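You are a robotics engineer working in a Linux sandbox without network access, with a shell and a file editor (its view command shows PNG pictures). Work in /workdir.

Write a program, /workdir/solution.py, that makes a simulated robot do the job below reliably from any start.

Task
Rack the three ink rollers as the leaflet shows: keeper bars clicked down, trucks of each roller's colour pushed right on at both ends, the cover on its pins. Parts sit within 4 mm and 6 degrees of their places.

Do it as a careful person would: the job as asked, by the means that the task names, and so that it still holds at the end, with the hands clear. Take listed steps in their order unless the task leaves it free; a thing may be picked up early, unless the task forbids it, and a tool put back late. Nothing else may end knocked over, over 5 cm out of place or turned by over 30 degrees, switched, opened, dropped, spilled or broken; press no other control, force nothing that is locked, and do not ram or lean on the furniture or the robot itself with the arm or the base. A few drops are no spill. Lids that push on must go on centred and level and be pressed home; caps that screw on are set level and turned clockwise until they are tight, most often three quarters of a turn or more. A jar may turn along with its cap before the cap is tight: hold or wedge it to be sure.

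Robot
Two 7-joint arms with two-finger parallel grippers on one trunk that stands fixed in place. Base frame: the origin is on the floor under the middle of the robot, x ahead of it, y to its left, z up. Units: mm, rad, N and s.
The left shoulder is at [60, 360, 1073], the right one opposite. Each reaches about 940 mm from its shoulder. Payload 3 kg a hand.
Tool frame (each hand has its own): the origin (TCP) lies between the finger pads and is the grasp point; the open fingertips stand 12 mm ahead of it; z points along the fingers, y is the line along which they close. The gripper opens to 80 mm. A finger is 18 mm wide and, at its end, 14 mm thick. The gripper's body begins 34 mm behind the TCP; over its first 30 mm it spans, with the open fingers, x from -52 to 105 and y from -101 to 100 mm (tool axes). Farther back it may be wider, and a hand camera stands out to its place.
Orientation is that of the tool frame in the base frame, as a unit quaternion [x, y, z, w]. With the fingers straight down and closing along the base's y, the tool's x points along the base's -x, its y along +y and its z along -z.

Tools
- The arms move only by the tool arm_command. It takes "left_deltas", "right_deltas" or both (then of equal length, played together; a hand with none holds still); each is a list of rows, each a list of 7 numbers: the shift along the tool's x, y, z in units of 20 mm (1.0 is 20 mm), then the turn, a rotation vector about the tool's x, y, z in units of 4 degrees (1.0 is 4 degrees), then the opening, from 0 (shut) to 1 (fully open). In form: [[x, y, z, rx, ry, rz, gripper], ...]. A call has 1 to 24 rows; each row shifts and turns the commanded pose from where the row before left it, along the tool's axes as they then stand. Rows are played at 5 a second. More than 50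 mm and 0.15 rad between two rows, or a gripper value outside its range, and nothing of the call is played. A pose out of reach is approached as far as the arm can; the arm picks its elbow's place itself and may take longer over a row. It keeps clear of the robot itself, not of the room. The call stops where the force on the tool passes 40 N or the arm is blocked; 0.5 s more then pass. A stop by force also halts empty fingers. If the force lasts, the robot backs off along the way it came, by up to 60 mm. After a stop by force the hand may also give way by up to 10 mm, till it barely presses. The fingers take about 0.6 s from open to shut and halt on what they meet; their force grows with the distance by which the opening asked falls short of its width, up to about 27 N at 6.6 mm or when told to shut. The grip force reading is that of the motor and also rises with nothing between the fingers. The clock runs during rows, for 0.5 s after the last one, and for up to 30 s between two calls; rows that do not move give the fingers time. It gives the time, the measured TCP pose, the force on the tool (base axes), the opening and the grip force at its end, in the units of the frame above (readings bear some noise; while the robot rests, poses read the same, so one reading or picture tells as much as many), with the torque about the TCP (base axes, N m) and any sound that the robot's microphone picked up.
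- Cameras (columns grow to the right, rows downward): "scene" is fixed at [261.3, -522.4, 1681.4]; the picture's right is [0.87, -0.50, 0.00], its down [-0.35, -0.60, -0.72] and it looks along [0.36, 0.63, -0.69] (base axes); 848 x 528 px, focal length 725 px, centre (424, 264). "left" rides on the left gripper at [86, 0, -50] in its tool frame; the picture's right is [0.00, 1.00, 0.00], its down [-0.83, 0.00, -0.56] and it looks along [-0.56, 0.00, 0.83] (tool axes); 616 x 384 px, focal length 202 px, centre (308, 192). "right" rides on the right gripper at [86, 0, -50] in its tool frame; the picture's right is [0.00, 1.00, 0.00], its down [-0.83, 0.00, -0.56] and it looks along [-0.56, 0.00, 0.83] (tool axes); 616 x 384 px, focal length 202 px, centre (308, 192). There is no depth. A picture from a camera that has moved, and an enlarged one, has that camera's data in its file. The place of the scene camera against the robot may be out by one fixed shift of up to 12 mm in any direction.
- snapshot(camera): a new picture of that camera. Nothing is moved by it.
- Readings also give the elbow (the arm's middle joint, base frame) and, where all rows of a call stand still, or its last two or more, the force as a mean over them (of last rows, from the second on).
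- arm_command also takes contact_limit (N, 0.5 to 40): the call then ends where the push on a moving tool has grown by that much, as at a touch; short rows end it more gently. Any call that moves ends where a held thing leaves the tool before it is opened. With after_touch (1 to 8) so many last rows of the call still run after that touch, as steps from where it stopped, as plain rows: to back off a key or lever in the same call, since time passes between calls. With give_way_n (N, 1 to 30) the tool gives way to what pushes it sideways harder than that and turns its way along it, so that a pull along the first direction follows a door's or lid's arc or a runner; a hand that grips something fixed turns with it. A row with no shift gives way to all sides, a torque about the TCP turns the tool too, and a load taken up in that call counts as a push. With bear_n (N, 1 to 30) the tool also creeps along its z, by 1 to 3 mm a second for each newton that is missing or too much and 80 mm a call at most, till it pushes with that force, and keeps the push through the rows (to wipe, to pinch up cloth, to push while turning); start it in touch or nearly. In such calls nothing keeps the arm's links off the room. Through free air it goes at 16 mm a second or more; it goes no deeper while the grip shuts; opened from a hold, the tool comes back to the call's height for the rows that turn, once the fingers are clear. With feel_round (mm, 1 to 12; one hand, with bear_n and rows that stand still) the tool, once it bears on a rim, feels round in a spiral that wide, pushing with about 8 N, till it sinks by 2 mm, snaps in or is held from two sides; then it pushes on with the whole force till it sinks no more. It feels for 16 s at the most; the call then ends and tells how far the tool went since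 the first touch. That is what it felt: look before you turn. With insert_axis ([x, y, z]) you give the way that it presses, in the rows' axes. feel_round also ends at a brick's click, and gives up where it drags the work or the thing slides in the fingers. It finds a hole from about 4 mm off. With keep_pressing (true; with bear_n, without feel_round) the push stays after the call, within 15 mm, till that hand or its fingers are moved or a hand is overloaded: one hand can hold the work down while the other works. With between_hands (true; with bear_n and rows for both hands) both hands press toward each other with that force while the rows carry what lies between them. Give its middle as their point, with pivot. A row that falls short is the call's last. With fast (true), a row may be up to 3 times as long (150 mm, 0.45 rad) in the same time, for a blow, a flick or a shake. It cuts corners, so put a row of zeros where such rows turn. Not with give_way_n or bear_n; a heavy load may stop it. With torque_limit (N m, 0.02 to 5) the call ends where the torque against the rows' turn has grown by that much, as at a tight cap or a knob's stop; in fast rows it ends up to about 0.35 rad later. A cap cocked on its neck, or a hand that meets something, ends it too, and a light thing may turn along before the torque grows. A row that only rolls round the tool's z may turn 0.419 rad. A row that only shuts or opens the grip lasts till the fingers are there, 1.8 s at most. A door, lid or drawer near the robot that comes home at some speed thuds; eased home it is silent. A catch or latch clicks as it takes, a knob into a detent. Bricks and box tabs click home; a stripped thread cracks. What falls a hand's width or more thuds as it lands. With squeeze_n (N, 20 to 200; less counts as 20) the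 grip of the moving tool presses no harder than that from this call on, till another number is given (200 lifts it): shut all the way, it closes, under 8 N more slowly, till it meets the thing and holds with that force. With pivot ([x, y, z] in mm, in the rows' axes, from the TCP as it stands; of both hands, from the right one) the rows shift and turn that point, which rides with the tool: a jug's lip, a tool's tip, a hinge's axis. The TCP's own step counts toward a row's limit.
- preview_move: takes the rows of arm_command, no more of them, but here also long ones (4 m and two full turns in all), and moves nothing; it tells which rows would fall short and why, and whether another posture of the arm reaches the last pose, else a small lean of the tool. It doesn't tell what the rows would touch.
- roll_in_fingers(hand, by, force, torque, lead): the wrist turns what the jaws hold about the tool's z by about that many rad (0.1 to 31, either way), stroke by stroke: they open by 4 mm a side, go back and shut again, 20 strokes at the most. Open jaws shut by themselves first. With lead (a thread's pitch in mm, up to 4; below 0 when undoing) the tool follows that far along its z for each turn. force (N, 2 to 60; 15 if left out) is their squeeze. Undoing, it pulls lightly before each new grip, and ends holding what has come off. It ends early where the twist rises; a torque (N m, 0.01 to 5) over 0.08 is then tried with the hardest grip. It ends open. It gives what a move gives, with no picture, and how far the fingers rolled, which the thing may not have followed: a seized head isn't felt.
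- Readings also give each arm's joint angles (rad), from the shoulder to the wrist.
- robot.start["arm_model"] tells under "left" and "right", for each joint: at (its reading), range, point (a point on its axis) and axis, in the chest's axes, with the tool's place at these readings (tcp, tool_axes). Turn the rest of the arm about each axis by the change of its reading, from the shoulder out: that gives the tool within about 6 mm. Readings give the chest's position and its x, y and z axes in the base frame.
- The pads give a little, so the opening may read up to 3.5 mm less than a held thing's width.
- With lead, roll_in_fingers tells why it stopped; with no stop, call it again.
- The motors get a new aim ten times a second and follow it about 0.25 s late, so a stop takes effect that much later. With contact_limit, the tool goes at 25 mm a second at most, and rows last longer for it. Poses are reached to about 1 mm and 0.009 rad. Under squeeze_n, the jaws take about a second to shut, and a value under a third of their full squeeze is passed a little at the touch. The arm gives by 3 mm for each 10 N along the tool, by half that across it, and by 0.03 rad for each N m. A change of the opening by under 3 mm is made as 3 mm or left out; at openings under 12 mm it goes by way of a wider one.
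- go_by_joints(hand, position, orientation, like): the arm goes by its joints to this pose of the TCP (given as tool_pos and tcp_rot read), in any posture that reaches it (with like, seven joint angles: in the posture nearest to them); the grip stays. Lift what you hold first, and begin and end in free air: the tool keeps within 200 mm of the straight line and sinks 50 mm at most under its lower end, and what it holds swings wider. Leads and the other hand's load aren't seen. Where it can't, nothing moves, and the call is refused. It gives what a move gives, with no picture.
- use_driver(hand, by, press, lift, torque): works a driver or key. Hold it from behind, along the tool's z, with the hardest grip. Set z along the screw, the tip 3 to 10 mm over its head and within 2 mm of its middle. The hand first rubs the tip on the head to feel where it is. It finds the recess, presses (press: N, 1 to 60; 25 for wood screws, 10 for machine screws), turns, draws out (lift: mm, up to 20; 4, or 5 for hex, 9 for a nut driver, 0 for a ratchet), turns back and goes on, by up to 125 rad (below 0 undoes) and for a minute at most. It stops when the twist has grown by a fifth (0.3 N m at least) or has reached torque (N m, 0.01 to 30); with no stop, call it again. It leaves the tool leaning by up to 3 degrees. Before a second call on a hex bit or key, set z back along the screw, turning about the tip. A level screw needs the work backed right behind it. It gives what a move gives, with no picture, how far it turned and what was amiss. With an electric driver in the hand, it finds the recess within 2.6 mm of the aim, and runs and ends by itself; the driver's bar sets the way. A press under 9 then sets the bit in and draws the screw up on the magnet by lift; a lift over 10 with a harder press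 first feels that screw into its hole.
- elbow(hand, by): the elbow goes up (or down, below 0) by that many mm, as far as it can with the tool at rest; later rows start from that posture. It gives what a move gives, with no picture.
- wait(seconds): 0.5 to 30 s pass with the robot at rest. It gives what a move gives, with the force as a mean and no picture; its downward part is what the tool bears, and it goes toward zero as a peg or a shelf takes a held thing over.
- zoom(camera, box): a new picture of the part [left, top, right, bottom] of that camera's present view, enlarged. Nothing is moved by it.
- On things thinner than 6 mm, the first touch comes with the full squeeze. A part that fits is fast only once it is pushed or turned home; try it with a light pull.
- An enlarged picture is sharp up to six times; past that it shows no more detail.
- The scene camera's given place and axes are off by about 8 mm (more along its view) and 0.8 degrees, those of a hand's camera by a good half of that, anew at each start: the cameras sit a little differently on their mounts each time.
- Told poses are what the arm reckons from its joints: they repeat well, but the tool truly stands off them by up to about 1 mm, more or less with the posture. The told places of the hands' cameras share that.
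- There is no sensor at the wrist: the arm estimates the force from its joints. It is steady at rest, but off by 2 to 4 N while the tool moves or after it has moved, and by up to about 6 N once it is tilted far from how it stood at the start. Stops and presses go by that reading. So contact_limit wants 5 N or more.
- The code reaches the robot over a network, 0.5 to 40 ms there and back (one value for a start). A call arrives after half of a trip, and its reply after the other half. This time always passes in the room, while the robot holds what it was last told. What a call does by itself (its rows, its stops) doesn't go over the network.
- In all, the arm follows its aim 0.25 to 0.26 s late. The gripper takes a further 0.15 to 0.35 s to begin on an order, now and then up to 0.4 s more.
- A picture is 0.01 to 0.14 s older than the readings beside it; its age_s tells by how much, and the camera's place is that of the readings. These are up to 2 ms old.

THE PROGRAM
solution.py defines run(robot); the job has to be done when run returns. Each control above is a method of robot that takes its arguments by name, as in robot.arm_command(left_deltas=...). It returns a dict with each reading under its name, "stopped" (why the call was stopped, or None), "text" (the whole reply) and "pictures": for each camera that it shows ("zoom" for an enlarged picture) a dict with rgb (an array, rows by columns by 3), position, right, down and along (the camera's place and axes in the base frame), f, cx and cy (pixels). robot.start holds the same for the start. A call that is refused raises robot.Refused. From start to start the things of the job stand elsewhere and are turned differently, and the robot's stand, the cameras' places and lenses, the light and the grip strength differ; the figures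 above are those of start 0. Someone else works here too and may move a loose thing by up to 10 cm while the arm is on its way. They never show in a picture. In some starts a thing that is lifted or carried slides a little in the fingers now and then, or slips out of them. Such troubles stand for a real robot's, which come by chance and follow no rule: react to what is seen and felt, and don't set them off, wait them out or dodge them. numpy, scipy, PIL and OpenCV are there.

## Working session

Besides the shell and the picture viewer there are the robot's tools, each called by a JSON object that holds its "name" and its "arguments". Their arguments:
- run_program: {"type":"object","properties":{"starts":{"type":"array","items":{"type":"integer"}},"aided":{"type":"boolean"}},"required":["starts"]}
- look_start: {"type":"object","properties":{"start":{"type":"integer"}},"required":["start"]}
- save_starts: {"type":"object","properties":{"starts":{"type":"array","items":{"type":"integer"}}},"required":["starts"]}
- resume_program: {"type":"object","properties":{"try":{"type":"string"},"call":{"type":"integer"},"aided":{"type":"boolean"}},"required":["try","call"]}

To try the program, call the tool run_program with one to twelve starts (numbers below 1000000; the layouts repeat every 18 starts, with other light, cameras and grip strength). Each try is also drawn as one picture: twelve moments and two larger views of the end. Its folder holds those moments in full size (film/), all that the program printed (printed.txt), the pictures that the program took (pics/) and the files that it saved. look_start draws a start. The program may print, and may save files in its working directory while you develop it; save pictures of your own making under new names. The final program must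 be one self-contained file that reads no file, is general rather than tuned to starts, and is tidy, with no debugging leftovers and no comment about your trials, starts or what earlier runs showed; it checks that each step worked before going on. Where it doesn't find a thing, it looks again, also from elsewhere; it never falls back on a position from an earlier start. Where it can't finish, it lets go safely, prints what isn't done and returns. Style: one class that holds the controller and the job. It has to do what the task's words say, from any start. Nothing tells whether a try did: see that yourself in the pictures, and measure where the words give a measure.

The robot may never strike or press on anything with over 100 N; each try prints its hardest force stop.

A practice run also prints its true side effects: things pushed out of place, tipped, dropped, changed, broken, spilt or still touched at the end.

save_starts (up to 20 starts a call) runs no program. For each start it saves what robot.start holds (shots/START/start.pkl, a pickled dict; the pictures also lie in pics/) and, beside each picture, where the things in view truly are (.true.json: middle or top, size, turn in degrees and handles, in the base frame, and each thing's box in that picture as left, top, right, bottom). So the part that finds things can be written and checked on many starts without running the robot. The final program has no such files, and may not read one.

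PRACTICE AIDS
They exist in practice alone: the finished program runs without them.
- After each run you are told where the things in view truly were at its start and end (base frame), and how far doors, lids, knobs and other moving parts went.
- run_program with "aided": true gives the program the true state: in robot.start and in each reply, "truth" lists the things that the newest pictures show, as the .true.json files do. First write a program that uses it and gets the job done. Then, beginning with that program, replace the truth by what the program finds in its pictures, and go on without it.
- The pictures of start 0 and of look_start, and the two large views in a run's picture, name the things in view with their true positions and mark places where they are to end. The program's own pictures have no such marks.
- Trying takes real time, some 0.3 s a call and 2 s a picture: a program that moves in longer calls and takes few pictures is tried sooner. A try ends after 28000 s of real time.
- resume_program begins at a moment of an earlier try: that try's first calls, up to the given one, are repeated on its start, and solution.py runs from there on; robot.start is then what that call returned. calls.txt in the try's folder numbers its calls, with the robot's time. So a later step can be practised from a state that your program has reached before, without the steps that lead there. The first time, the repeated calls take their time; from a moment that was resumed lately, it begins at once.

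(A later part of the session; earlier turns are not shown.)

```bash
cd /workdir && wc -l src/*.py && cat mk.sh && cat src/a_geom.py
```

```text
  283 src/a_geom.py
  286 src/b_see.py
  593 src/c_class.py
  467 src/d_job.py
 1629 total
#!/bin/bash
cd /workdir; cat src/*.py > solution.py
[ -n "$1" ] && cat dev/hooks.py >> solution.py
[ "$1" = drops ] && cat dev/drops.py >> solution.py
python3 -c "import ast;ast.parse(open('solution.py').read())"; wc -l solution.py
"""Rack three ink rollers as the leaflet shows, with two arms and their hand cameras.

Poses are 4 x 4 matrices in the base frame. Lengths are in mm, angles in degrees.
Things are found by colour, measured by fitting their edges, and taken with a grasp
that is clear and in reach both where they lie and where they are to go.
"""
from functools import lru_cache
from itertools import permutations, product
from types import SimpleNamespace as Record

import cv2
import numpy as np
from numpy.linalg import inv, norm
from scipy.linalg import eigh
from scipy.ndimage import maximum_filter1d
from scipy.spatial.transform import Rotation


# ---------------------------------------------------------------- poses

def shift(x=0.0, y=0.0, z=0.0):
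    pose = np.eye(4)
    pose[:3, 3] = x, y, z
    return pose


def turn(x=0.0, y=0.0, z=0.0):
    pose = np.eye(4)
    pose[:3, :3] = cv2.Rodrigues(np.radians([x, y, z], dtype=float))[0]
    return pose


def carry(pose, points):
    return np.asarray(points, float) @ pose[:3, :3].T + pose[:3, 3]


def rotation_of(pose):
    return np.degrees(cv2.Rodrigues(pose[:3, :3])[0].ravel())


def distance(a, b):
    return norm(a[:3, 3] - b[:3, 3])


def close(a, b, length, degrees):
    return distance(a, b) < length and norm(rotation_of(inv(a) @ b)) < degrees


def angle(a, b):
    return np.degrees(np.arccos(np.clip(np.dot(a, b) / norm(a) / norm(b), -1, 1)))


def blend(start, end, share):
    pose = start @ turn(*share * rotation_of(inv(start) @ end))
    pose[:3, 3] = (1 - share) * start[:3, 3] + share * end[:3, 3]
    return pose


def nudged(pose, change):
    """The pose shifted by the first three numbers, and turned about its own origin by the last three."""
    moved = turn(*change[3:]) @ pose
    moved[:3, 3] = pose[:3, 3] + change[:3]
    return moved


def doubt(spread, axes=np.eye(4)):
    """How far a pose may be off along and about the axes of another, as six independent nudges."""
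    return np.kron(np.eye(2), axes[:3, :3]) * spread


UP = np.array([0.0, 0.0, 1.0])
DOWN = turn(y=180)  # fingers down, camera on the robot's side
FLIP = turn(z=180)


# ---------------------------------------------------------------- shapes

def block(low, high):
    """A box, as (centre, half sizes, mask of the round axes)."""
    return np.add(high, low) / 2, np.abs(np.subtract(high, low)) / 2, np.zeros(3)


def rod(axis, centre, radius, length):
    along = np.eye(3)[axis]
    return np.array(centre, float), along * length / 2 + (1 - along) * radius, 1 - along


def line(start, end, step=6.0):
    """Samples of a straight edge, as rows of point and direction."""
    span = np.subtract(end, start, dtype=float)
    count = max(2, int(norm(span) / step))
    points = start + np.linspace(0, 1, count + 2)[1:-1, None] * span
    return np.hstack([points, np.tile(span / norm(span), (count, 1))])


def ring(axis, centre, radius, count=24):
    first, second = np.delete(np.eye(3), axis, 0)
    phase = np.linspace(0, 2 * np.pi, count, endpoint=False)[:, None]
    return np.hstack([centre + radius * (first * np.cos(phase) + second * np.sin(phase)),
                      second * np.cos(phase) - first * np.sin(phase)])


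def corners(solid):
    centre, half, round_axes = solid
    if round_axes.any():
        axis = round_axes.argmin()
        return np.vstack([ring(axis, centre + side * half * (1 - round_axes), half[axis - 1])[:, :3]
                          for side in (-1, 1)])
    return centre + half * np.array(list(product((-1, 1), repeat=3)))


def frame(solid, step):
    points = corners(solid)
    return [line(points[i], points[i | bit], step) for i in range(8) for bit in (1, 2, 4) if not i & bit]


def skin(solid, step):
    """Points that cover the surface of a solid."""
    centre, half, round_axes = solid
    grid = np.array(list(product(*(np.linspace(-1, 1, int(2 * h / step) + 2) for h in half))))
    grid = grid[np.abs(grid).max(1) == 1]
    return centre + half * grid / np.maximum(norm(grid * round_axes, axis=1, keepdims=True), 1) ** round_axes


def surface(body, pose, step=6):
    return carry(pose, np.vstack([skin(solid, step) for solid in body.solids]))


def shape(solids, edges=(), painted=1, marks=None):
    """A rigid body. The first `painted` solids bear its colour; `marks` are pairs of points that look unlike."""
    centres, halves, rounds = map(np.array, zip(*solids))
    points = np.vstack([corners(solid) for solid in solids])
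    return Record(solids=solids, centres=centres, halves=halves, rounds=rounds, points=points, marks=marks,
                  radii=np.where(rounds.any(1), (halves * rounds).max(1), 1e4), low=points.min(0), high=points.max(0),
                  edges=np.vstack([np.zeros((0, 6)), *edges]), painted=[corners(s) for s in solids[:painted]])


def outline(body, eye):
    """The edges that a body shows to this eye, with the contours of its rods."""
    points, sight = body.edges[:, :3], eye - body.edges[:, :3]
    sight /= norm(sight, axis=1, keepdims=True)
    plain = np.abs((sight * body.edges[:, 3:]).sum(1)) < 0.9
    if body.rounds[0, 2]:  # the near rim of a round end doesn't show from the side
        facing = sight[:, 1] * np.sign(points[:, 1])
        rim = (norm(points[:, ::2], axis=1) > 10) & ((sight * points)[:, ::2].sum(1) > 0)
        plain &= ~rim | (facing < 0) | (facing > 0.45)
    edges = [body.edges[plain]]
    for centre, half, round_axes in body.solids:
        if round_axes.any():
            along, radius = 1 - round_axes, (half * round_axes).max()
            away = (eye - centre) * round_axes
            if norm(away) > 2 * radius:
                lean = radius / norm(away)
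                away /= norm(away)
                for side in (-1, 1):
                    middle = centre + radius * (lean * away + side * np.sqrt(1 - lean ** 2) * np.cross(along, away))
                    edges.append(line(middle - half * along, middle + half * along, np.sqrt(half @ along) / 1.5))
    return np.vstack(edges)


def hides(body, points, eye, margin):
    """Which of the points the body, grown by the margin, hides from the eye (all in its frame)."""
    start = points[:, None] - body.centres
    ray = (eye - points)[:, None] + 1e-9
    one, other = (-body.halves - margin - start) / ray, (body.halves + margin - start) / ray
    enter, leave = np.minimum(one, other).max(2), np.maximum(one, other).min(2)
    a = (body.rounds * ray * ray).sum(2) + 1e-12
    b = (body.rounds * ray * start).sum(2)
    room = b * b - a * ((body.rounds * start * start).sum(2) - (body.radii + margin / 2) ** 2)
    root = np.sqrt(np.maximum(room, 0))
    enter, leave = np.maximum(enter, (-b - root) / a), np.minimum(leave, (-b + root) / a)
    return (np.maximum(enter, 0) < np.minimum(leave, 1)).any(1)


def gaps(body, points):
    """How far each of the points (in the body's frame) is outside the body."""
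    offset = np.abs(points[:, None] - body.centres)
    flat = offset - body.halves
    radial = norm(offset * body.rounds, axis=2, keepdims=True) - body.radii[:, None]
    outside = np.concatenate([np.where(body.rounds > 0, -1e4, flat), radial], axis=2)
    return (norm(np.maximum(outside, 0), axis=2) + np.minimum(outside.max(2), 0)).min(1)


def pin(x, y, foot):
    """The solid and the edges of a locating pin."""
    return rod(2, (x, y, foot + 3), 3, 6), ring(2, (x, y, foot + 9), 1.5, 8)


def rack_shape():
    solids, edges, pins = [block((-92, -90.5, 0), (92, 90.5, 12))], [], []
    profile = [(-92, 12), (-92, 66)]
    for x in (-56, 0, 56):
        profile += [(x - 7.25, 66), (x - 5.25, 63), (x - 5.25, 51), (x + 5.25, 51), (x + 5.25, 63), (x + 7.25, 66)]
    profile += [(92, 66), (92, 12)]
    for side in (-1, 1):
        inner, outer = 76.5 * side, 90.5 * side
        solids.append(block((-92, inner, 0), (92, outer, 51)))
        for low, high in ((-92, -61.25), (-50.75, -5.25), (5.25, 50.75), (61.25, 92)):
            solids += [block((low, inner, 0), (high, outer, 63)), block((low + 2, inner, 0), (high - 2, outer, 66))]
        edges += [line((a[0], y, a[1]), (b[0], y, b[1]), 5)
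                  for y in (inner, outer) for a, b in zip(profile, profile[1:])]
        edges += [line((x, inner, z), (x, outer, z), 4) for x, z in profile[1:-1]]
        edges.append(line((92 * side, -76.5, 12), (92 * side, 76.5, 12), 10))
        pins += [pin(x, 83.5 * side, 66) for x in (-78, 78)]
    return shape(solids + [solid for solid, _ in pins], edges + [tip for _, tip in pins], len(solids))


def roller_shape():
    solids = [rod(1, (0, 0, 0), 13.9, 150)] + [rod(1, (0, y, 0), 4.9, 39) for y in (-94.5, 94.5)]
    return shape(solids, [ring(1, (0, side * y, 0), radius, count) for side in (-1, 1)
                          for y, radius, count in ((74.8, 13.7, 40), (75, 4.9, 32), (118, 3.4, 12))])


def truck_shape():
    return shape([rod(1, (0, 0, 0), 13.9, 13.8)], [ring(1, (0, y, 0), radius, count)
                                                   for y in (-6.9, 6.9) for radius, count in ((13.8, 48), (5.1, 20))])


def bar_shape():
    body, (post, tip) = block((-7, -88, 0), (7, 88, 12)), pin(0, 0, 12)
    holes = [ring(2, (0, y, z), 3.5, 16) for y in (-78, 78) for z in (0, 12)]
    on_post = np.array(list(product((0,), (-2, -1, 0, 1, 2), (15, 16.5, 18, 19.5))))
    beside = on_post + 9 * np.outer(np.sign(on_post[:, 1] + 0.5), (0, 1, 0))
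    return shape([body, post], frame(body, 8) + holes + [tip, ring(2, (0, 0, 12), 3, 10)], 1, (on_post, beside))


def cover_shape():
    plate = block((-80, -95, 0), (80, 95, 3))
    rim = corners(plate)[[1, 3, 7, 5, 1]] - 1.5 * UP
    edges = [line(a, b, 5) for a, b in zip(rim, rim[1:])]
    border = np.vstack(edges)[:, :3]
    edges += [ring(2, (0, y, 3), 4, 16) for y in (-83.5, 83.5)] + [ring(2, (0, 0, z), 13.8, 32) for z in (16, 28)]
    return shape([rod(2, (0, 0, 22), 13.8, 12), rod(2, (0, 0, 9.5), 9, 13), plate], edges, 2,
                 (0.95 * border, 1.05 * border))


def board_shape():
    plate = block((-155, -390, -12), (155, 390, 0))
    rim = corners(plate)[[1, 3, 7, 5, 1]]
    rails = [block((x - 2.75, -350, 0), (x + 2.75, -200, 4)) for x in (62, 88.4, 115, 141.3)]
    rails += [block((x - 8, 184, 0), (x + 8, 364, 22)) for x in (-90, 90)]
    rails += [block((-120, y - 5, 0), (10, y + 5, 8)) for y in (-335, -225)]
    return shape([plate] + rails, [line(a, b, 12) for a, b in zip(rim, rim[1:])])


def leaflet_shape():
    """The page, with x up along it from its lower edge and z toward the reader."""
    page = block((0, -210, -3), (300, 210, 0))
    rim = corners(page)[[1, 3, 7, 5, 1]]
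    return shape([page], [line(a, b, 12) for a, b in zip(rim, rim[1:])])


SHAPES = {"rack": rack_shape(), "roller": roller_shape(), "truck": truck_shape(), "bar": bar_shape(),
          "cover": cover_shape(), "board": board_shape(), "leaflet": leaflet_shape()}


def finger_solids(gap):
    return [block((-width, side * (gap / 2 + inner), back), (width, side * (gap / 2 + outer), front))
            for side in (-1, 1)
            for width, inner, outer, back, front in ((9, 0, 14.3, -6, 10.5), (10, 7, 21, -15, -6),
                                                     (10.5, 11, 27, -34, -15))]


PALM = block((-22, -101, -112), (22, 101, -34))


def hand_shape(gap):
    """The fingers and the palm as the hand's own camera sees them."""
    edges = [((8.7, 1.5, 9.97), (8.7, 8, 9.97)), ((8.98, 9.35, 7), (8.98, 9.35, -6)),
             ((8.98, 14.28, 7), (8.98, 14.28, -6)), ((9.11, 9, -5.84), (9.11, 13.5, -5.84)),
             ((9, 7.96, -5.84), (-7, 7.96, -5.84)), ((-7.8, 1.5, -5.8), (-7.8, 7, -5.8))]
    return shape(finger_solids(gap) + [PALM],
                 [line(*(np.add(edge, (0, gap / 2, 0)) * (1, side, 1)), 1.0) for edge in edges for side in (-1, 1)])


@lru_cache
def hand_skin(gap):
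    """Points all over the hand, and the room that each of them wants."""
    fingers = np.vstack([skin(solid, 4) for solid in finger_solids(gap)])
    body = np.vstack([skin(PALM, 8), skin(block((-53, -25, -86), (-22, 25, -45)), 8),
                      skin(block((76, -15, -88), (112, 15, -50)), 8), skin(block((22, -6, -102), (76, 6, -72)), 8),
                      skin(block((-46, -46, -260), (46, 46, -112)), 23)])
    return np.vstack([fingers, body]), np.r_[np.full(len(fingers), 1.0), np.full(len(body), 2.5)]
```

```bash
cd /workdir && cat src/b_see.py
```

```text
# ---------------------------------------------------------------- pictures

MOUNT = shift(86.2, 0, -50.4) @ turn(z=90) @ turn(x=-34.2)  # a hand camera in its tool's frame
DRAWS = np.random.default_rng(0).normal(size=(1500, 6)) * np.linspace(0, 1.2, 1500)[:, None] ** 0.25


def make_view(picture, hand, tool, gap):
    rgb = np.asarray(picture["rgb"], np.float32)
    return Record(hand=hand, tool=tool, gap=gap, fingers=Record(body=hand_shape(gap), pose=tool), rgb=rgb, f=picture["f"],
                  centre=np.array([picture["cx"], picture["cy"]]) - 0.5, limits=np.array(rgb.shape[1::-1]),
                  tones=cv2.GaussianBlur(16 * np.sqrt(rgb + 4), (0, 0), 0.8))


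def pixels(view, points):
    """Where points, given in the camera's frame, are in the picture."""
    return view.centre + view.f * points[..., :2] / np.maximum(points[..., 2:], 1.0)


def sample(image, spots):
    spots = spots.astype(np.float32)
    return cv2.remap(image, spots[..., 0], spots[..., 1], cv2.INTER_LINEAR, borderMode=cv2.BORDER_REPLICATE)


def edge_profiles(view, spots, normals, reach):
    """The contrast across each expected edge, at offsets of half a pixel out to the reach."""
    offsets = np.arange(-reach - 0.5, reach + 0.6, 0.5)
    across = spots[:, None] + offsets[:, None] * normals[:, None]
    along = (normals[:, ::-1] * (-1, 1))[:, None]
    tones = sum(sample(view.tones, across + step * along) for step in (-2, 0, 2)) / 3
    return offsets[1:-1], norm(tones[:, 2:] - tones[:, :-2], axis=2)


def nearest_edges(offsets, contrast, width):
    """The offset and the contrast of the likeliest edge in each profile."""
    middle = contrast[:, 1:-1]
    peaks = (middle >= contrast[:, :-2]) & (middle > contrast[:, 2:]) & (middle > 2.0)
    merit = peaks * np.minimum(middle, 12) * np.exp(-0.5 * (offsets[1:-1] / width[:, None]) ** 2)
    rows, best = np.arange(len(merit)), merit.argmax(1) + 1
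    before, peak, after = (contrast[rows, best + step] for step in (-1, 0, 1))
    found = offsets[best] + 0.25 * (before - after) / np.minimum(before - 2 * peak + after, -1e-6)
    seen = merit.max(1) > 0.01
    return np.where(seen, found, 0), seen * peak


def contrast_along(traces, offsets):
    """The contrast along the traced edges at these offsets, which is low where an edge does run that way."""
    splits = np.split(offsets, np.cumsum([len(t.spots) for t in traces]))
    return np.concatenate([edge_profiles(t.view, t.spots + offset[:, None] * t.normals, t.normals[:, ::-1] * (-1, 1),
                                         0)[1][:, 0] for t, offset in zip(traces, splits)])


# Mean and scatter of log(R / G), log(B / G) and log(G), all taken against the board's grey.
PAINTS = (("grey", (-0.005, 0.015, -0.1), (0.018, 0.025, 0.28)), ("grey", (0, -0.015, -0.9), (0.02, 0.04, 0.3)),
          ("wood", (0.19, -0.15, -0.4), (0.05, 0.08, 0.5)), ("green", (-0.08, -0.04, -0.35), (0.03, 0.03, 0.3)),
          ("pale", (0.05, -0.04, 0.42), (0.03, 0.04, 0.22)), ("pale", (0.01, 0.06, 0.5), (0.03, 0.04, 0.22)),
          ("black", (0.038, 0.08, -0.4), (0.018, 0.025, 0.25)), ("black", (0.062, 0.04, -0.85), (0.02, 0.035, 0.25)),
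          ("black", (0.075, -0.01, -1.5), (0.03, 0.05, 0.35)), ("brass", (0.23, -0.74, -0.05), (0.06, 0.12, 0.3)),
          ("red", (0.95, -0.04, -0.65), (0.2, 0.1, 0.55)), ("blue", (-0.36, 0.5, -0.45), (0.1, 0.1, 0.45)))
INKS = ("black", "red", "blue")


def shade(rgb, low, high):
    """The typical colour of the pixels between two percentiles of brightness."""
    light = rgb.sum(2)
    return np.median(rgb[(light >= np.percentile(light, low)) & (light <= np.percentile(light, high))], 0)


def paint_map(view, grey):
    """For each pixel, the name of the nearest paint."""
    red, green, blue = np.log((cv2.GaussianBlur(view.rgb, (0, 0), 1.3) + 4) / (grey + 4)).transpose(2, 0, 1)
    tint = np.dstack([red - green, blue - green, green])
    misfit = [(((tint - mean) / scatter) ** 2).sum(2) / 2 + np.log(scatter).sum() for _, mean, scatter in PAINTS]
    return np.array([name for name, _, _ in PAINTS])[np.argmin(misfit, 0)]


def ink_order(panel):
    """The three inks in the order in which a drawing's rows show them, or None if one is missing."""
    red, green, blue = np.log((panel + 4) / (np.percentile(panel, 90, axis=(0, 1)) + 4)).transpose(2, 0, 1)
    masks = {"red": red - green > 0.5, "blue": blue - red > 0.5, "black": np.max([red, green, blue], 0) < -0.8}
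    rows = {}
    for ink, mask in masks.items():
        count, _, stats, centres = cv2.connectedComponentsWithStats(
            cv2.morphologyEx(mask.astype(np.uint8), cv2.MORPH_OPEN, np.ones((3, 3))))
        if count < 2 or stats[1:, 4].max() < 60:
            return None
        rows[ink] = centres[1 + stats[1:, 4].argmax(), 1]
    return sorted(INKS, key=rows.get)


def fill(size, outlines):
    """A mask of the convex hulls of these sets of pixels."""
    mask = np.zeros(size, np.uint8)
    for spots in outlines:
        cv2.fillConvexPoly(mask, cv2.convexHull(np.rint(8 * np.clip(spots, -5000, 5000)).astype(np.int32)), 1, shift=3)
    return mask


def centroid(spots):
    moments = cv2.moments(cv2.convexHull(spots.astype(np.float32)))
    return np.array([moments["m10"], moments["m01"]]) / max(moments["m00"], 1e-6)


def best_match(evidence, outlines, rim):
    """How well a silhouette matches the evidence (up to 1.5) at its best place, and the shift to there."""
    corner = np.vstack(outlines).min(0) - rim - 1
    inside = fill(np.ceil(np.vstack(outlines).max(0) - corner + rim + 2).astype(int)[::-1],
                  [spots - corner for spots in outlines])
    around = cv2.dilate(inside, np.ones((2 * rim + 1,) * 2)) - inside
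    template = (inside / inside.sum() - 0.5 * around / around.sum()).astype(np.float32)
    _, score, _, place = cv2.minMaxLoc(cv2.filter2D(evidence, -1, template, borderType=cv2.BORDER_CONSTANT))
    return score, place - np.array(template.shape[::-1]) // 2 - corner


def headings(rest, first, last, step):
    return [turn(z=yaw) @ rest for yaw in range(first, last, step)]


# The ways a thing can rest on a level top. One pose of each group is tried against its edges.
RESTS = {"roller": [headings(shift(z=14), 0, 180, 4)],
         "truck": [headings(shift(z=14), yaw, yaw + 30, 10) for yaw in range(0, 180, 30)] + [[shift(z=7) @ turn(x=90)]],
         "bar": [headings(rest, 0, 180, 3) for rest in (np.eye(4), shift(-6, 0, 7) @ turn(y=90),
                                                        shift(6, 0, 7) @ turn(y=-90))],
         "cover": [[turn(z=yaw)] for yaw in range(0, 180, 10)]}
PARTS = [("roller", ink) for ink in INKS] + [("cover", "black"), ("bar", "brass")] + [("truck", ink) for ink in INKS]


def make_thing(kind, colour, pose, state="loose"):
    return Record(kind=kind, colour=colour, pose=pose, state=state, body=SHAPES[kind])


def clearance(things, points, most):
    """How near the points come to any of the things, if that is less than the most."""
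    for thing in things:
        local = carry(inv(thing.pose), points)
        near = np.maximum(thing.body.low - local, local - thing.body.high).max(1) < most
        most = gaps(thing.body, local[near]).min(initial=most)
    return most


def without(things, thing):
    return [other for other in things if other is not thing]


BENCH = 750.0  # a bench's usual height, where the search for the rack begins
SPREADS = {"roller": (2.5, 2.5, 0.8, 0.7, 0.7, 2), "truck": (1.2, 1.2, 1, 2, 2, 10),
           "bar": (2, 2, 1, 0.5, 0.5, 1.5), "cover": (2, 2, 3, 0.5, 0.5, 4)}
# The scores of a fit that leaves no doubt, of one to act on, and of the poorest that counts as a sighting.
SURE, FAIR = 0.65, 0.5
LEAST = {"roller": 0.35, "truck": 0.45, "bar": 0.3, "cover": 0.45}


# ---------------------------------------------------------------- grasps

GRAZE = -1.5  # the least spare room with which a grasp is still tried, by touch
TIP = 12.0  # how far the fingertips stand ahead of the tool's origin
ACROSS = turn(z=-90) @ DOWN  # closing along a thing's x, with the camera toward its +y


def grasp(pose, opening, width, cost, final, snug=0.0):
    """A tool pose in a thing's frame, met from `snug` higher up its z. A `final` one can seat the thing."""
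    return Record(pose=pose, opening=opening, width=width, cost=cost, final=final, snug=snug)


def truck_grasps():
    """Over the rim, with the fingers kept back from the face that leads, or over the two faces."""
    grasps = [grasp(shift(z=4.5) @ DOWN, 26, 14, 8, False)]
    for pitch, side in product((0, 8, 16, 24, 30, 36, 43, 50, 65, 80, 90), (1, -1)):
        depth, tilt = min(4.5 + pitch / 10, 6), np.radians(pitch)
        offset = 9 * np.cos(tilt) + (TIP - depth) * np.sin(tilt) - 4.2
        pose = shift(y=side * offset) @ ACROSS @ turn(y=-side * pitch) @ shift(z=-depth)
        grasps.append(grasp(pose, 38, 27.6, pitch / 5, side > 0 and pitch < 30))
    return grasps


def bar_grasps():
    """By the pin, with a corner of the fingers on the bar's top, or by the body beside the pin."""
    grasps = [grasp(shift(side * corner, 0, 12 + out) @ DOWN @ turn(y=side * pitch) @ shift(9 * side, 0, -TIP),
                    22, 6, cost, pitch < 45, 3.0)
              for pitch, corner, out, cost in ((0, 9, 0, 0), (6, 8.5, 0, 2), (12, 7, 0, 4), (20, 5, 0, 7), (80, -2.8, 0, 3),
                                               (90, -4.5, 0, 5), (100, -5, 2.1, 20)) for side in (1, -1)]
    for (roll, width), y, camera, pitch, slack in product(((0, 14), (90, 12)), (-18, 18), (np.eye(4), FLIP), (0, 20), (12, 5)):
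        pose = shift(0, y, 6) @ turn(y=roll) @ shift(z=9 + pitch / 8) @ ACROSS @ camera @ turn(y=pitch)
        grasps.append(grasp(pose, width + slack, width, 14 - slack + pitch / 4, False))
    return grasps


GRASPS = {"truck": truck_grasps(), "bar": bar_grasps(),
          "roller": [grasp(ACROSS @ turn(y=pitch) @ shift(z=-depth), 44, 27.8, depth + abs(pitch), True)
                     for pitch in (0, 12, -12, 25, -25) for depth in (0, 3)],
          "cover": [grasp(shift(z=20) @ turn(z=yaw) @ ACROSS @ turn(y=pitch), 48, 27.2, yaw / 10 + abs(pitch), True)
                    for pitch in (0, 12, -12) for yaw in (0, 90)]}
# Shut fingertips at a point, with their ends or, if they lean, with their lower edge.
SHUT_TIPS = [grasp(DOWN @ turn(y=pitch) @ shift(9 * np.sign(pitch), 0, -TIP), 0, 0, 0, False)
             for pitch in (0, 15, -15, 30, -30, 45, -45)]
ASTRIDE = grasp(shift(y=32) @ ACROSS, 16, 0, 0, False)  # beyond a seated truck, a finger on each side of its shaft
# How far a thing may sit off its grasp, along and about the tool's axes.
PLAY = {"truck": (2, 0.3, 2, 0.5, 4, 0.7), "roller": (2, 0.3, 2, 0.5, 2, 0.5),
        "bar": (1.5, 0.3, 1.5, 1, 4, 2), "cover": (1.5, 0.3, 2, 1, 2, 4)}
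# How far before its seat a thing is lined up, and for how much of the way it may catch on something.
ENTRY = {"roller": (28, 20), "bar": (12, 8), "truck": (33, 12), "cover": (12, 8)}
# The ways to put a thing down on the table, each with its cost. A tilted thing drops on to its foot when let go.
# A bar that has to stay on its side doesn't point its pin away from the robot: from there it can't be righted.
PUTS = {"roller": [(0, turn(z=yaw)) for yaw in (0, 90, 180, 270)],
        "cover": [(0, turn(z=yaw)) for yaw in (0, 180)],
        "truck": [(abs(tilt), turn(z=yaw) @ turn(x=tilt)) for tilt in (0, 8, -8, 16, -16) for yaw in (90, 270)]
        + [(70, turn(z=yaw) @ turn(x=face)) for face in (90, -90) for yaw in (0, 90, 180, 270)],
        "bar": [(abs(tilt) / 3, turn(z=yaw) @ turn(y=tilt)) for tilt in (0, 20, -20, 35, -35) for yaw in (0, 90, 180, 270)]
        + [(70 + abs(yaw) / 9, turn(z=yaw) @ turn(y=-90) @ end) for yaw in (0, 90, -90) for end in (np.eye(4), FLIP)]}


def spun(kind, pose):
    """The pose, and those that a round thing looks the same in when it is rolled about its axis."""
    spins = [0]
    if kind in ("roller", "truck"):
        spins = (0, 8, -8, 16, -16, 25, -25, 34, -34, 43, -43) if abs(pose[2, 1]) < 0.7 else range(0, 360, 15)
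    return [pose @ turn(y=spin) for spin in spins]


def twins(kind, pose):
    """The poses in which a thing looks the same as in this one."""
    return spun(kind, pose) + spun(kind, pose @ FLIP)


def lean(pose):
    """The turn that takes straight down to the tool's z."""
    axis = np.cross(-UP, pose[:3, 2])
    return axis / (norm(axis) + 1e-9) * angle(-UP, pose[:3, 2])


def backed(pose, length):
    """The tool pose drawn back as steeply as it can go in the plane of its fingers."""
    way = UP - pose[2, 1] * pose[:3, 1]
    return shift(*way / norm(way) * length) @ pose


def steps(start, end, step):
    count = max(distance(start, end) / step, norm(rotation_of(inv(start) @ end)) / min(8, step), 1)
    return [blend(start, end, share) for share in np.linspace(0, 1, int(np.ceil(count)) + 1)[1:]]


def cube(centre, half):
    return centre + np.array(half) * np.array(list(product((-1, 1), repeat=3)))


def bounds(body, pose, margin):
    return carry(pose, cube((body.low + body.high) / 2, (body.high - body.low) / 2 + margin))


def around(pose, reach, step):
    """Poses shifted about this one on a level grid, the nearest first."""
    grid = product(*(range(-r, r + 1, step) for r in reach))
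    return [shift(*pose[:3, :3] @ (x, y, 0)) @ pose for x, y in sorted(grid, key=norm)]


# ---------------------------------------------------------------- the job

HANDS = ("left", "right")
PARK = {"left": shift(380, 450, BENCH + 280) @ DOWN, "right": shift(380, -450, BENCH + 280) @ DOWN}
LOOKOUTS = ((520, 180), (500, 0), (520, 380), (400, 150), (640, 200))
# Places to look down on, in the board's frame: first the board itself, then the table round it.
SWEEP = ((10, 270), (60, 0), (20, -250), (110, -200), (-80, -120), (-240, -250), (-240, 0), (-240, 250),
         (0, 460), (190, 340), (0, -460), (190, -340))
# Tool places over the rack (x, y, z, yaw, opening) from which a camera is measured.
STATIONS = {"left": ((0, 0, 170, 0, 80), (0, 40, 140, -90, 30), (0, 0, 170, -170, 80)),
            "right": ((-70, -80, 170, 0, 80), (-20, -100, 140, 90, 30))}
# Free places on the table in front of the board, in the board's frame.
SPOTS = {"truck": [(-255, y) for y in (-130, -40, -220, 50, -310, 140)] + [(-335, y) for y in (-130, -40, -220, 50)],
         "other": [(-255, y) for y in (320, 230, 410, 140, 50, -130, -310)]}
# Sideways corrections for a thing that has caught on the way to its seat.
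RETRIES = ((0, 0), (0, 0), (0, 1.3), (0, -1.3), (1.3, 0), (-1.3, 0))


def task_list(order):
    """The leaflet's steps, each with its part, its seat in the rack's frame, and the way that it goes in."""
    slots = list(zip(order, (-56, 0, 56)))
    sides = (("left", np.eye(4)), ("right", FLIP))
    tasks = [(f"the {ink} roller", "roller", ink, shift(x, 0, 56)) for ink, x in slots]
    tasks += [(f"the {side} keeper bar", "bar", "brass", facing @ shift(0, 83.5, 66) @ turn(z=90))
              for side, facing in sides]
    tasks += [(f"the {side} {ink} truck", "truck", ink, shift(x, 0, 56) @ facing @ shift(y=97.5))
              for side, facing in sides for ink, x in slots]
    tasks.append(("the cover", "cover", "black", shift(z=78)))
    return [Record(name=name, kind=kind, colour=colour, seat=seat, thing=None, done=False,
                   way=-seat[:3, 1 if kind == "truck" else 2]) for name, kind, colour, seat in tasks]
```

```bash
cd /workdir && sed -n 1,300p src/c_class.py
```

```text
class RollerJob:
    """The controller of both arms, and the job that it does with them."""

    def __init__(self, robot):
        self.robot, self.reading = robot, robot.start
        self.aim = {hand: self.tool(hand) for hand in HANDS}
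        self.opening = dict.fromkeys(HANDS, 80.0)
        self.mount = dict.fromkeys(HANDS, MOUNT)
        self.grey = {}
        model = robot.start["arm_model"]
        self.shoulder = {hand: np.add(robot.start["chest position"], model[hand]["point"][0]) for hand in HANDS}
        self.mid_roll = {hand: np.degrees(np.mean(model[hand]["range"][6])) * np.sign(model[hand]["axis"][6][2])
                         for hand in HANDS}
        self.things, self.rack, self.board, self.held, self.rack_lost = [], None, None, None, False
        self.tasks, self.clues, self.mislaid, self.shunned, self.sounds = [], [], [], [], []

    # ------------------------------------------------------------ moving

    def tool(self, hand):
        pose = shift(*self.reading[hand + "_tool_pos"])
        pose[:3, :3] = Rotation.from_quat(self.reading[hand + "_tcp_rot"]).as_matrix()
        return pose

    def gap(self, hand):
        return self.reading[hand + "_finger_gap"]

    def rows(self, hand, poses):
        moves = [inv(last) @ pose for last, pose in zip([self.aim[hand]] + poses, poses)]
        return [[*map(float, move[:3, 3] / 20), *map(float, rotation_of(move) / 4), self.opening[hand] / 80]
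                for move in moves]

    def play(self, hand, poses, **options):
        """Take the hand through these poses, one a row. Returns why it stopped early, if it did."""
        stop = None
        while poses and not stop:
            batch, poses = poses[:24], poses[24:]
            self.reading = self.robot.arm_command(**{hand + "_deltas": self.rows(hand, batch)}, **options)
            self.sounds.append(str(self.reading.get("heard") or ""))
            stop = self.reading["stopped"]
            self.aim[hand] = self.tool(hand) if stop else batch[-1]
        held = self.held
        if held and held.hand == hand:
            held.pose = self.tool(hand) @ held.grip
            if abs(self.gap(hand) - held.width + 1) > 3:
                self.lose(held)
                raise RuntimeError(f"the {held.kind} slipped out of the fingers")
        return stop

    def follow(self, hand, poses):
        """Move through free air, and come to rest at the last pose."""
        stop = self.play(hand, poses + poses[-1:])
        if not stop and distance(self.tool(hand), poses[-1]) > 2.5:
            self.correct(hand, poses[-1], 1.0)
        if stop or distance(self.tool(hand), poses[-1]) > 5:
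            self.aim[hand] = self.tool(hand)
            self.shunned.append((hand, poses[-1]))
            raise RuntimeError(f"the {hand} hand didn't get where it was sent ({stop or 'out of reach'})")

    def correct(self, hand, pose, gain):
        now = self.tool(hand)
        error = np.r_[pose[:3, 3] - now[:3, 3], rotation_of(pose @ inv(now))]
        return self.play(hand, steps(self.aim[hand], nudged(self.aim[hand], gain * error), 20) + [
            nudged(self.aim[hand], gain * error)])

    def line_up(self, hand, pose, span=20.0):
        """Go straight to the pose, and trim until points this far out along the tool's y are true."""
        self.follow(hand, steps(self.aim[hand], pose, 12))
        ends = [(0, span, 0), (0, -span, 0)]
        for trial in range(7):
            if norm(carry(self.tool(hand), ends) - carry(pose, ends), axis=1).max() < 0.45 + 0.06 * trial:
                break
            self.correct(hand, pose, 0.7)

    def push(self, hand, way, length, limit, step):
        """Go straight on in steps of this size, till the way is done or the push has grown by the limit."""
        return self.play(hand, steps(self.aim[hand], shift(*way * length) @ self.aim[hand], step), contact_limit=limit)

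    def set_fingers(self, hand, opening):
        """Open or shut the fingers, and once more if that has pushed the hand aside."""
        self.opening[hand] = opening
        if self.play(hand, [self.aim[hand]] * 3):
            self.play(hand, [self.aim[hand]] * 3)

    def wrist(self, hand, pose):
        """The middle of the wrist when the tool is at this pose."""
        flange = carry(pose, (0, 0, -207))
        inward = self.shoulder[hand] - flange
        inward -= (inward @ pose[:3, 2]) * pose[:3, 2]
        return flange + 88 * inward / norm(inward)

    def heading(self, hand, pose):
        """The tool's turn about the vertical, counted as the last joint winds, and how far that is off its middle."""
        upright = inv(turn(*lean(pose))) @ pose
        outward = pose[:3, 3] - self.shoulder[hand]
        middle = np.degrees(np.arctan2(outward[1], outward[0])) + self.mid_roll[hand]
        off = (np.degrees(np.arctan2(-upright[1, 0], -upright[0, 0])) - middle + 180) % 360 - 180
        return middle + off, off

    def strain(self, hand, pose):
        """A cost for the arm's being at this pose, which is infinite out of reach."""
        stretch, tilt = norm(self.wrist(hand, pose) - self.shoulder[hand]), angle(-UP, pose[:3, 2])
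        twist = abs(self.heading(hand, pose)[1])
        if not 230 < stretch < 710 or tilt > 47 or twist > 150 - tilt / 3:
            return np.inf
        failures = sum(other == hand and close(pose, bad, 70, 7) for other, bad in self.shunned)
        return tilt / 4 + max(0.0, stretch - 670) / 5 + max(0.0, twist - 125) / 5 + 25 * failures

    def raised(self, pose):
        """The pose, lifted to where the hand and its load pass over everything."""
        base = self.rack.pose[2, 3] if self.rack else BENCH
        return shift(z=max(0.0, base + 140 + angle(-UP, pose[:3, 2]) - pose[2, 3])) @ pose

    def skimming(self, pose):
        """The pose, lifted only so far that the hand and its load are well clear: what slips then hasn't far to fall."""
        part, high = self.held, self.raised(pose)
        points = np.vstack([hand_skin(part.width)[0][::5], surface(part.body, part.grip, 12)])
        pose = shift(z=max(0.0, self.board.pose[2, 3] + 55 - carry(pose, points)[:, 2].min())) @ pose
        while pose[2, 3] < high[2, 3] and clearance(without(self.things, part), carry(pose, points), 20) < 20:
            pose = shift(z=8) @ pose
        return pose

    def detour(self, start, end):
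        """The shortest way between two points that keeps a load from passing over the open rack, if there is one."""
        def open_to(way):
            points = carry(inv(self.rack.pose), np.vstack([np.linspace(a, b, 40) for a, b in zip(way, way[1:])]))
            return np.abs(points[:, :2]).max(1).min() > 100

        posts = carry(self.rack.pose, list(product((-140, 125), (-140, 140), [start[2] - self.rack.pose[2, 3]])))
        ways = [np.array([start, *via, end]) for count in range(3) for via in permutations(posts, count)]
        return min(filter(open_to, ways), key=lambda way: norm(np.diff(way, axis=0), axis=1).sum(), default=ways[0])

    def route(self, hand, start, end, step):
        """Up, across with the wrist turning the way that its joint allows, and down."""
        if close(start, end, 32, 21):
            return steps(start, end, step)
        way = np.array([start[:3, 3], end[:3, 3]])
        way = self.detour(*way) if self.held else way
        marks = np.r_[0, np.cumsum(norm(np.diff(way, axis=0), axis=1) + 1e-6)]
        first, last = (np.r_[lean(pose), self.heading(hand, pose)[0]] for pose in (start, end))
        count = int(max(marks[-1], 5.5 * (norm(last[:3] - first[:3]) + abs(last[3] - first[3]))) / step) + 1
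        across = []
        for share in np.linspace(0, 1, count + 1):
            *leaning, heading = first + share * (last - first)
            place = [np.interp(share * marks[-1], marks, values) for values in way.T]
            pose = shift(*place) @ turn(*leaning) @ turn(z=heading) @ DOWN
            across.append(self.skimming(pose) if self.held else self.raised(pose))
        heights = maximum_filter1d([pose[2, 3] for pose in across], 3)
        across = [shift(z=height - pose[2, 3]) @ pose for pose, height in zip(across, heights)]
        return [pose for leg in zip([start] + across, across + [end]) for pose in steps(*leg, 1.1 * step)]

    def travel(self, hand, pose):
        """Bring the hand to the pose, with the other one out of its way."""
        other = HANDS[hand == "left"]
        if distance(self.aim[other], PARK[other]) > 20:
            self.park(other)
        self.unwind(hand)
        self.follow(hand, self.route(hand, self.aim[hand], pose, 30 if self.held else 44))

    def park(self, hand):
        self.unwind(hand)
        self.follow(hand, self.route(hand, self.aim[hand], PARK[hand], 44))

    def unwind(self, hand):
        """If the shoulder's joints have wound up against each other, sort them out in free air."""
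        first, _, third = self.reading[hand + "_joint angles"][:3]
        if first * third < 0 and min(abs(first), abs(third)) > 1.2:
            free = shift(420, 230 if hand == "left" else -230, BENCH + 300) @ DOWN
            self.play(hand, self.route(hand, self.aim[hand], free, 30))
            self.reading = self.robot.go_by_joints(hand=hand, position=free[:3, 3].tolist(), orientation=[0, 1, 0, 0],
                                                   like=list(self.robot.start[hand + "_joint angles"]))
            self.aim[hand] = self.tool(hand)

    def reaches(self, hand, poses):
        """Whether the robot itself finds all the way through these poses in reach."""
        path = [self.aim[hand]]
        for pose in poses:
            legs = self.route(hand, path[-1], pose, 44)
            path += [legs[i] for i in np.unique(np.linspace(0, len(legs) - 1, 7).round().astype(int))[1:]] or legs
        try:
            return "every row is in reach" in self.robot.preview_move(
                **{hand + "_deltas": self.rows(hand, path[1:])})["text"]
        except self.robot.Refused:
            return False

    # ------------------------------------------------------------ measuring

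    def look(self, hand, points=None):
        """A picture by the hand's camera, enlarged on these points."""
        tool, box = self.tool(hand), np.array([[0, 0], [616, 384]])
        if points is not None:
            lens = self.robot.start["pictures"][hand]
            spots = pixels(Record(f=lens["f"], centre=np.array([lens["cx"], lens["cy"]])),
                           carry(inv(tool @ self.mount[hand]), points))
            box = np.array([np.clip(spots.min(0), 0, box[1] - 60), np.clip(spots.max(0), 60, box[1])])
        picture = self.robot.zoom(camera=hand, box=[int(round(edge)) for edge in box.ravel()])["pictures"]["zoom"]
        return make_view(picture, hand, tool, self.gap(hand))

    def camera(self, view):
        return view.tool @ self.mount[view.hand]

    def project(self, view, points):
        return pixels(view, carry(inv(self.camera(view)), points))

    def cast(self, view, spot, height):
        """The point at this height that a pixel shows."""
        camera = self.camera(view)
        ray = camera[:3, :3] @ np.r_[(spot - view.centre) / view.f, 1]
        return camera[:3, 3] + ray * (height - camera[2, 3]) / min(ray[2], -0.05)

    def hidden(self, view, points, thing=None):
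        """Which of the points are out of the picture, or behind something other than the thing."""
        camera, spots = self.camera(view), self.project(view, points)
        out = (carry(inv(camera), points)[:, 2] < 10) | (spots < 3).any(1) | (spots > view.limits - 4).any(1)
        for other in [view.fingers] + [t for t in self.things if t.kind not in ("cover", "board") and t is not thing]:
            back, margin = inv(other.pose), 1.2 if other is view.fingers else -0.8
            out[~out] = hides(other.body, carry(back, points[~out]), carry(back, camera[:3, 3]), margin)
        return out

    def trace(self, view, thing, pose):
        """The thing's edges in the picture, and how far they move as the thing or the camera does."""
        camera, edges = self.camera(view), thing.body.edges
        if thing is not view.fingers:
            eye = carry(inv(pose), camera[:3, 3])
            edges = outline(thing.body, eye)
            edges = edges[~hides(thing.body, edges[:, :3], eye, -0.35) | (thing.kind == "cover") & (edges[:, 2] < 4)]
            edges = edges[~self.hidden(view, carry(pose, edges[:, :3]), thing)]
        relative, back = inv(camera) @ pose, camera[:3, :3].T
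        points = carry(relative, edges[:, :3])
        planes = np.cross(points, edges[:, 3:] @ relative[:3, :3].T)
        planes /= norm(planes[:, :2], axis=1, keepdims=True) + 1e-9
        slopes = view.f * planes / points[:, 2:]
        levers = np.radians(np.cross(points - relative[:3, 3], slopes))
        return Record(view=view, spots=pixels(view, points), normals=planes[:, :2],
                      by_thing=np.hstack([slopes @ back, levers @ back]) * (thing is not view.fingers),
                      by_camera=-np.hstack([slopes, np.radians(np.cross(points, slopes))]))

    def fit(self, sights, pose, unsure, play=(0,) * 6, rounds=(1, 0.5, 0.25)):
        """Fit a pose to (view, thing) pairs. Returns it with a score (0 to 1) for the edges that are seen there.

        The score is low where few edges are seen, or none of those that fix the pose in some direction.
        `unsure` is the doubt about the pose, and `play` how far the camera may be off on its mount.
        Random draws find the neighbourhood in the given rounds, then least squares settle it.
        """
        hand, free = sights[0][0].hand, np.r_[unsure.any(0), play] > 0
        mount, change = self.mount[hand], np.zeros(12)
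        for index, size in enumerate((*rounds, 0.4, 0.25, 0.12, 0.06, 0.03)):
            now = nudged(pose, unsure @ change[:6])
            traces = [self.trace(view, thing, view.tool if thing is view.fingers else now) for view, thing in sights]
            traces = [t for t in traces if len(t.spots)]
            if sum(len(t.spots) for t in traces) < 12:
                return pose, 0.0
            slopes = np.vstack([np.hstack([t.by_thing @ unsure, t.by_camera * play]) for t in traces])
            widths = norm(slopes, axis=1) * size
            reach = int(min(2.5 * np.median(widths), 120)) + 4
            profiles = [edge_profiles(t.view, t.spots, t.normals, reach) for t in traces]
            offsets, contrast = profiles[0][0], np.vstack([profile for _, profile in profiles])
            if index < len(rounds):
                merit = maximum_filter1d(np.sqrt(np.clip(contrast - 1.5, 0, 9)), 2 * int(np.median(widths) / 3) + 1)
                draws = size * np.hstack([DRAWS, DRAWS]) * free
                cells = np.clip(np.rint(2 * (slopes @ draws.T + reach)).astype(int), 0, 4 * reach)
                votes = np.take_along_axis(merit, cells, 1).mean(0)
                change += draws[(votes - 0.01 * ((change + draws) ** 2).sum(1)).argmax()]
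            else:
                width = np.clip(widths / 2, 1.5, None)
                found, peak = nearest_edges(offsets, contrast, width)
                step = np.zeros(12)
                for _ in range(4):
                    trust = np.minimum(peak / 12, 1) / (1 + (2.5 * (found - slopes @ step) / width) ** 2)
                    step = np.linalg.solve(slopes.T * trust @ slopes + np.eye(12), slopes.T * trust @ found - change)
                change += step
            self.mount[hand] = mount @ nudged(np.eye(4), change[6:] * play)
        scale = np.median([norm(t.by_camera[:, :3], axis=1).mean() for t in traces])
        seen = (contrast_along(traces, found) < peak / 2) & (np.abs(found - slopes @ step) < np.clip(scale / 4, 1, 2))
        weakest = eigh(*(rows.T @ rows + np.eye(6) for rows in (slopes[seen, :6], slopes[:, :6])))[0][0]
        return nudged(pose, unsure @ change[:6]), np.sqrt(seen.mean() * min(weakest, seen.mean()))

    def best_fit(self, sights, starts, unsure, enough=SURE, trust=lambda pose: 1.0):
        """The best fit from several starting poses, each score being weighed by the trust in its pose."""
        best = starts[0], 0.0
        for start in starts:
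            pose, score = self.fit(sights, start, unsure)
            if score > best[1]:
                best = max(best, (pose, score * trust(pose)), key=lambda result: result[1])
            if best[1] > enough:
                break
        return best

    def scan(self, view, thing, poses):
        """The few among very many poses at which the picture best shows the edges on top of the thing."""
        edges = thing.body.edges[~hides(thing.body, thing.body.edges[:, :3], 1e4 * UP, -0.35)]
        edges, tones, merits = edges[edges[:, 5] == 0], cv2.GaussianBlur(view.tones, (0, 0), 1.2), []
        for batch in np.array_split(inv(self.camera(view)) @ poses, len(poses) // 500 + 1):
            spots, ahead = (pixels(view, points @ batch[:, :3, :3].transpose(0, 2, 1) + batch[:, None, :3, 3])
                            for points in (edges[:, :3], edges[:, :3] + edges[:, 3:]))
            along = 1.5 * (ahead - spots) / norm(ahead - spots, axis=2, keepdims=True)
            across, lengthwise = (np.sqrt(np.minimum(norm(sample(tones, spots + way) - sample(tones, spots - way), axis=2), 25))
                                  for way in (along[..., ::-1] * (-1, 1), along))
            merits += list(((across - lengthwise) * ((spots > 0) & (spots < view.limits)).all(2)).mean(1))
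```

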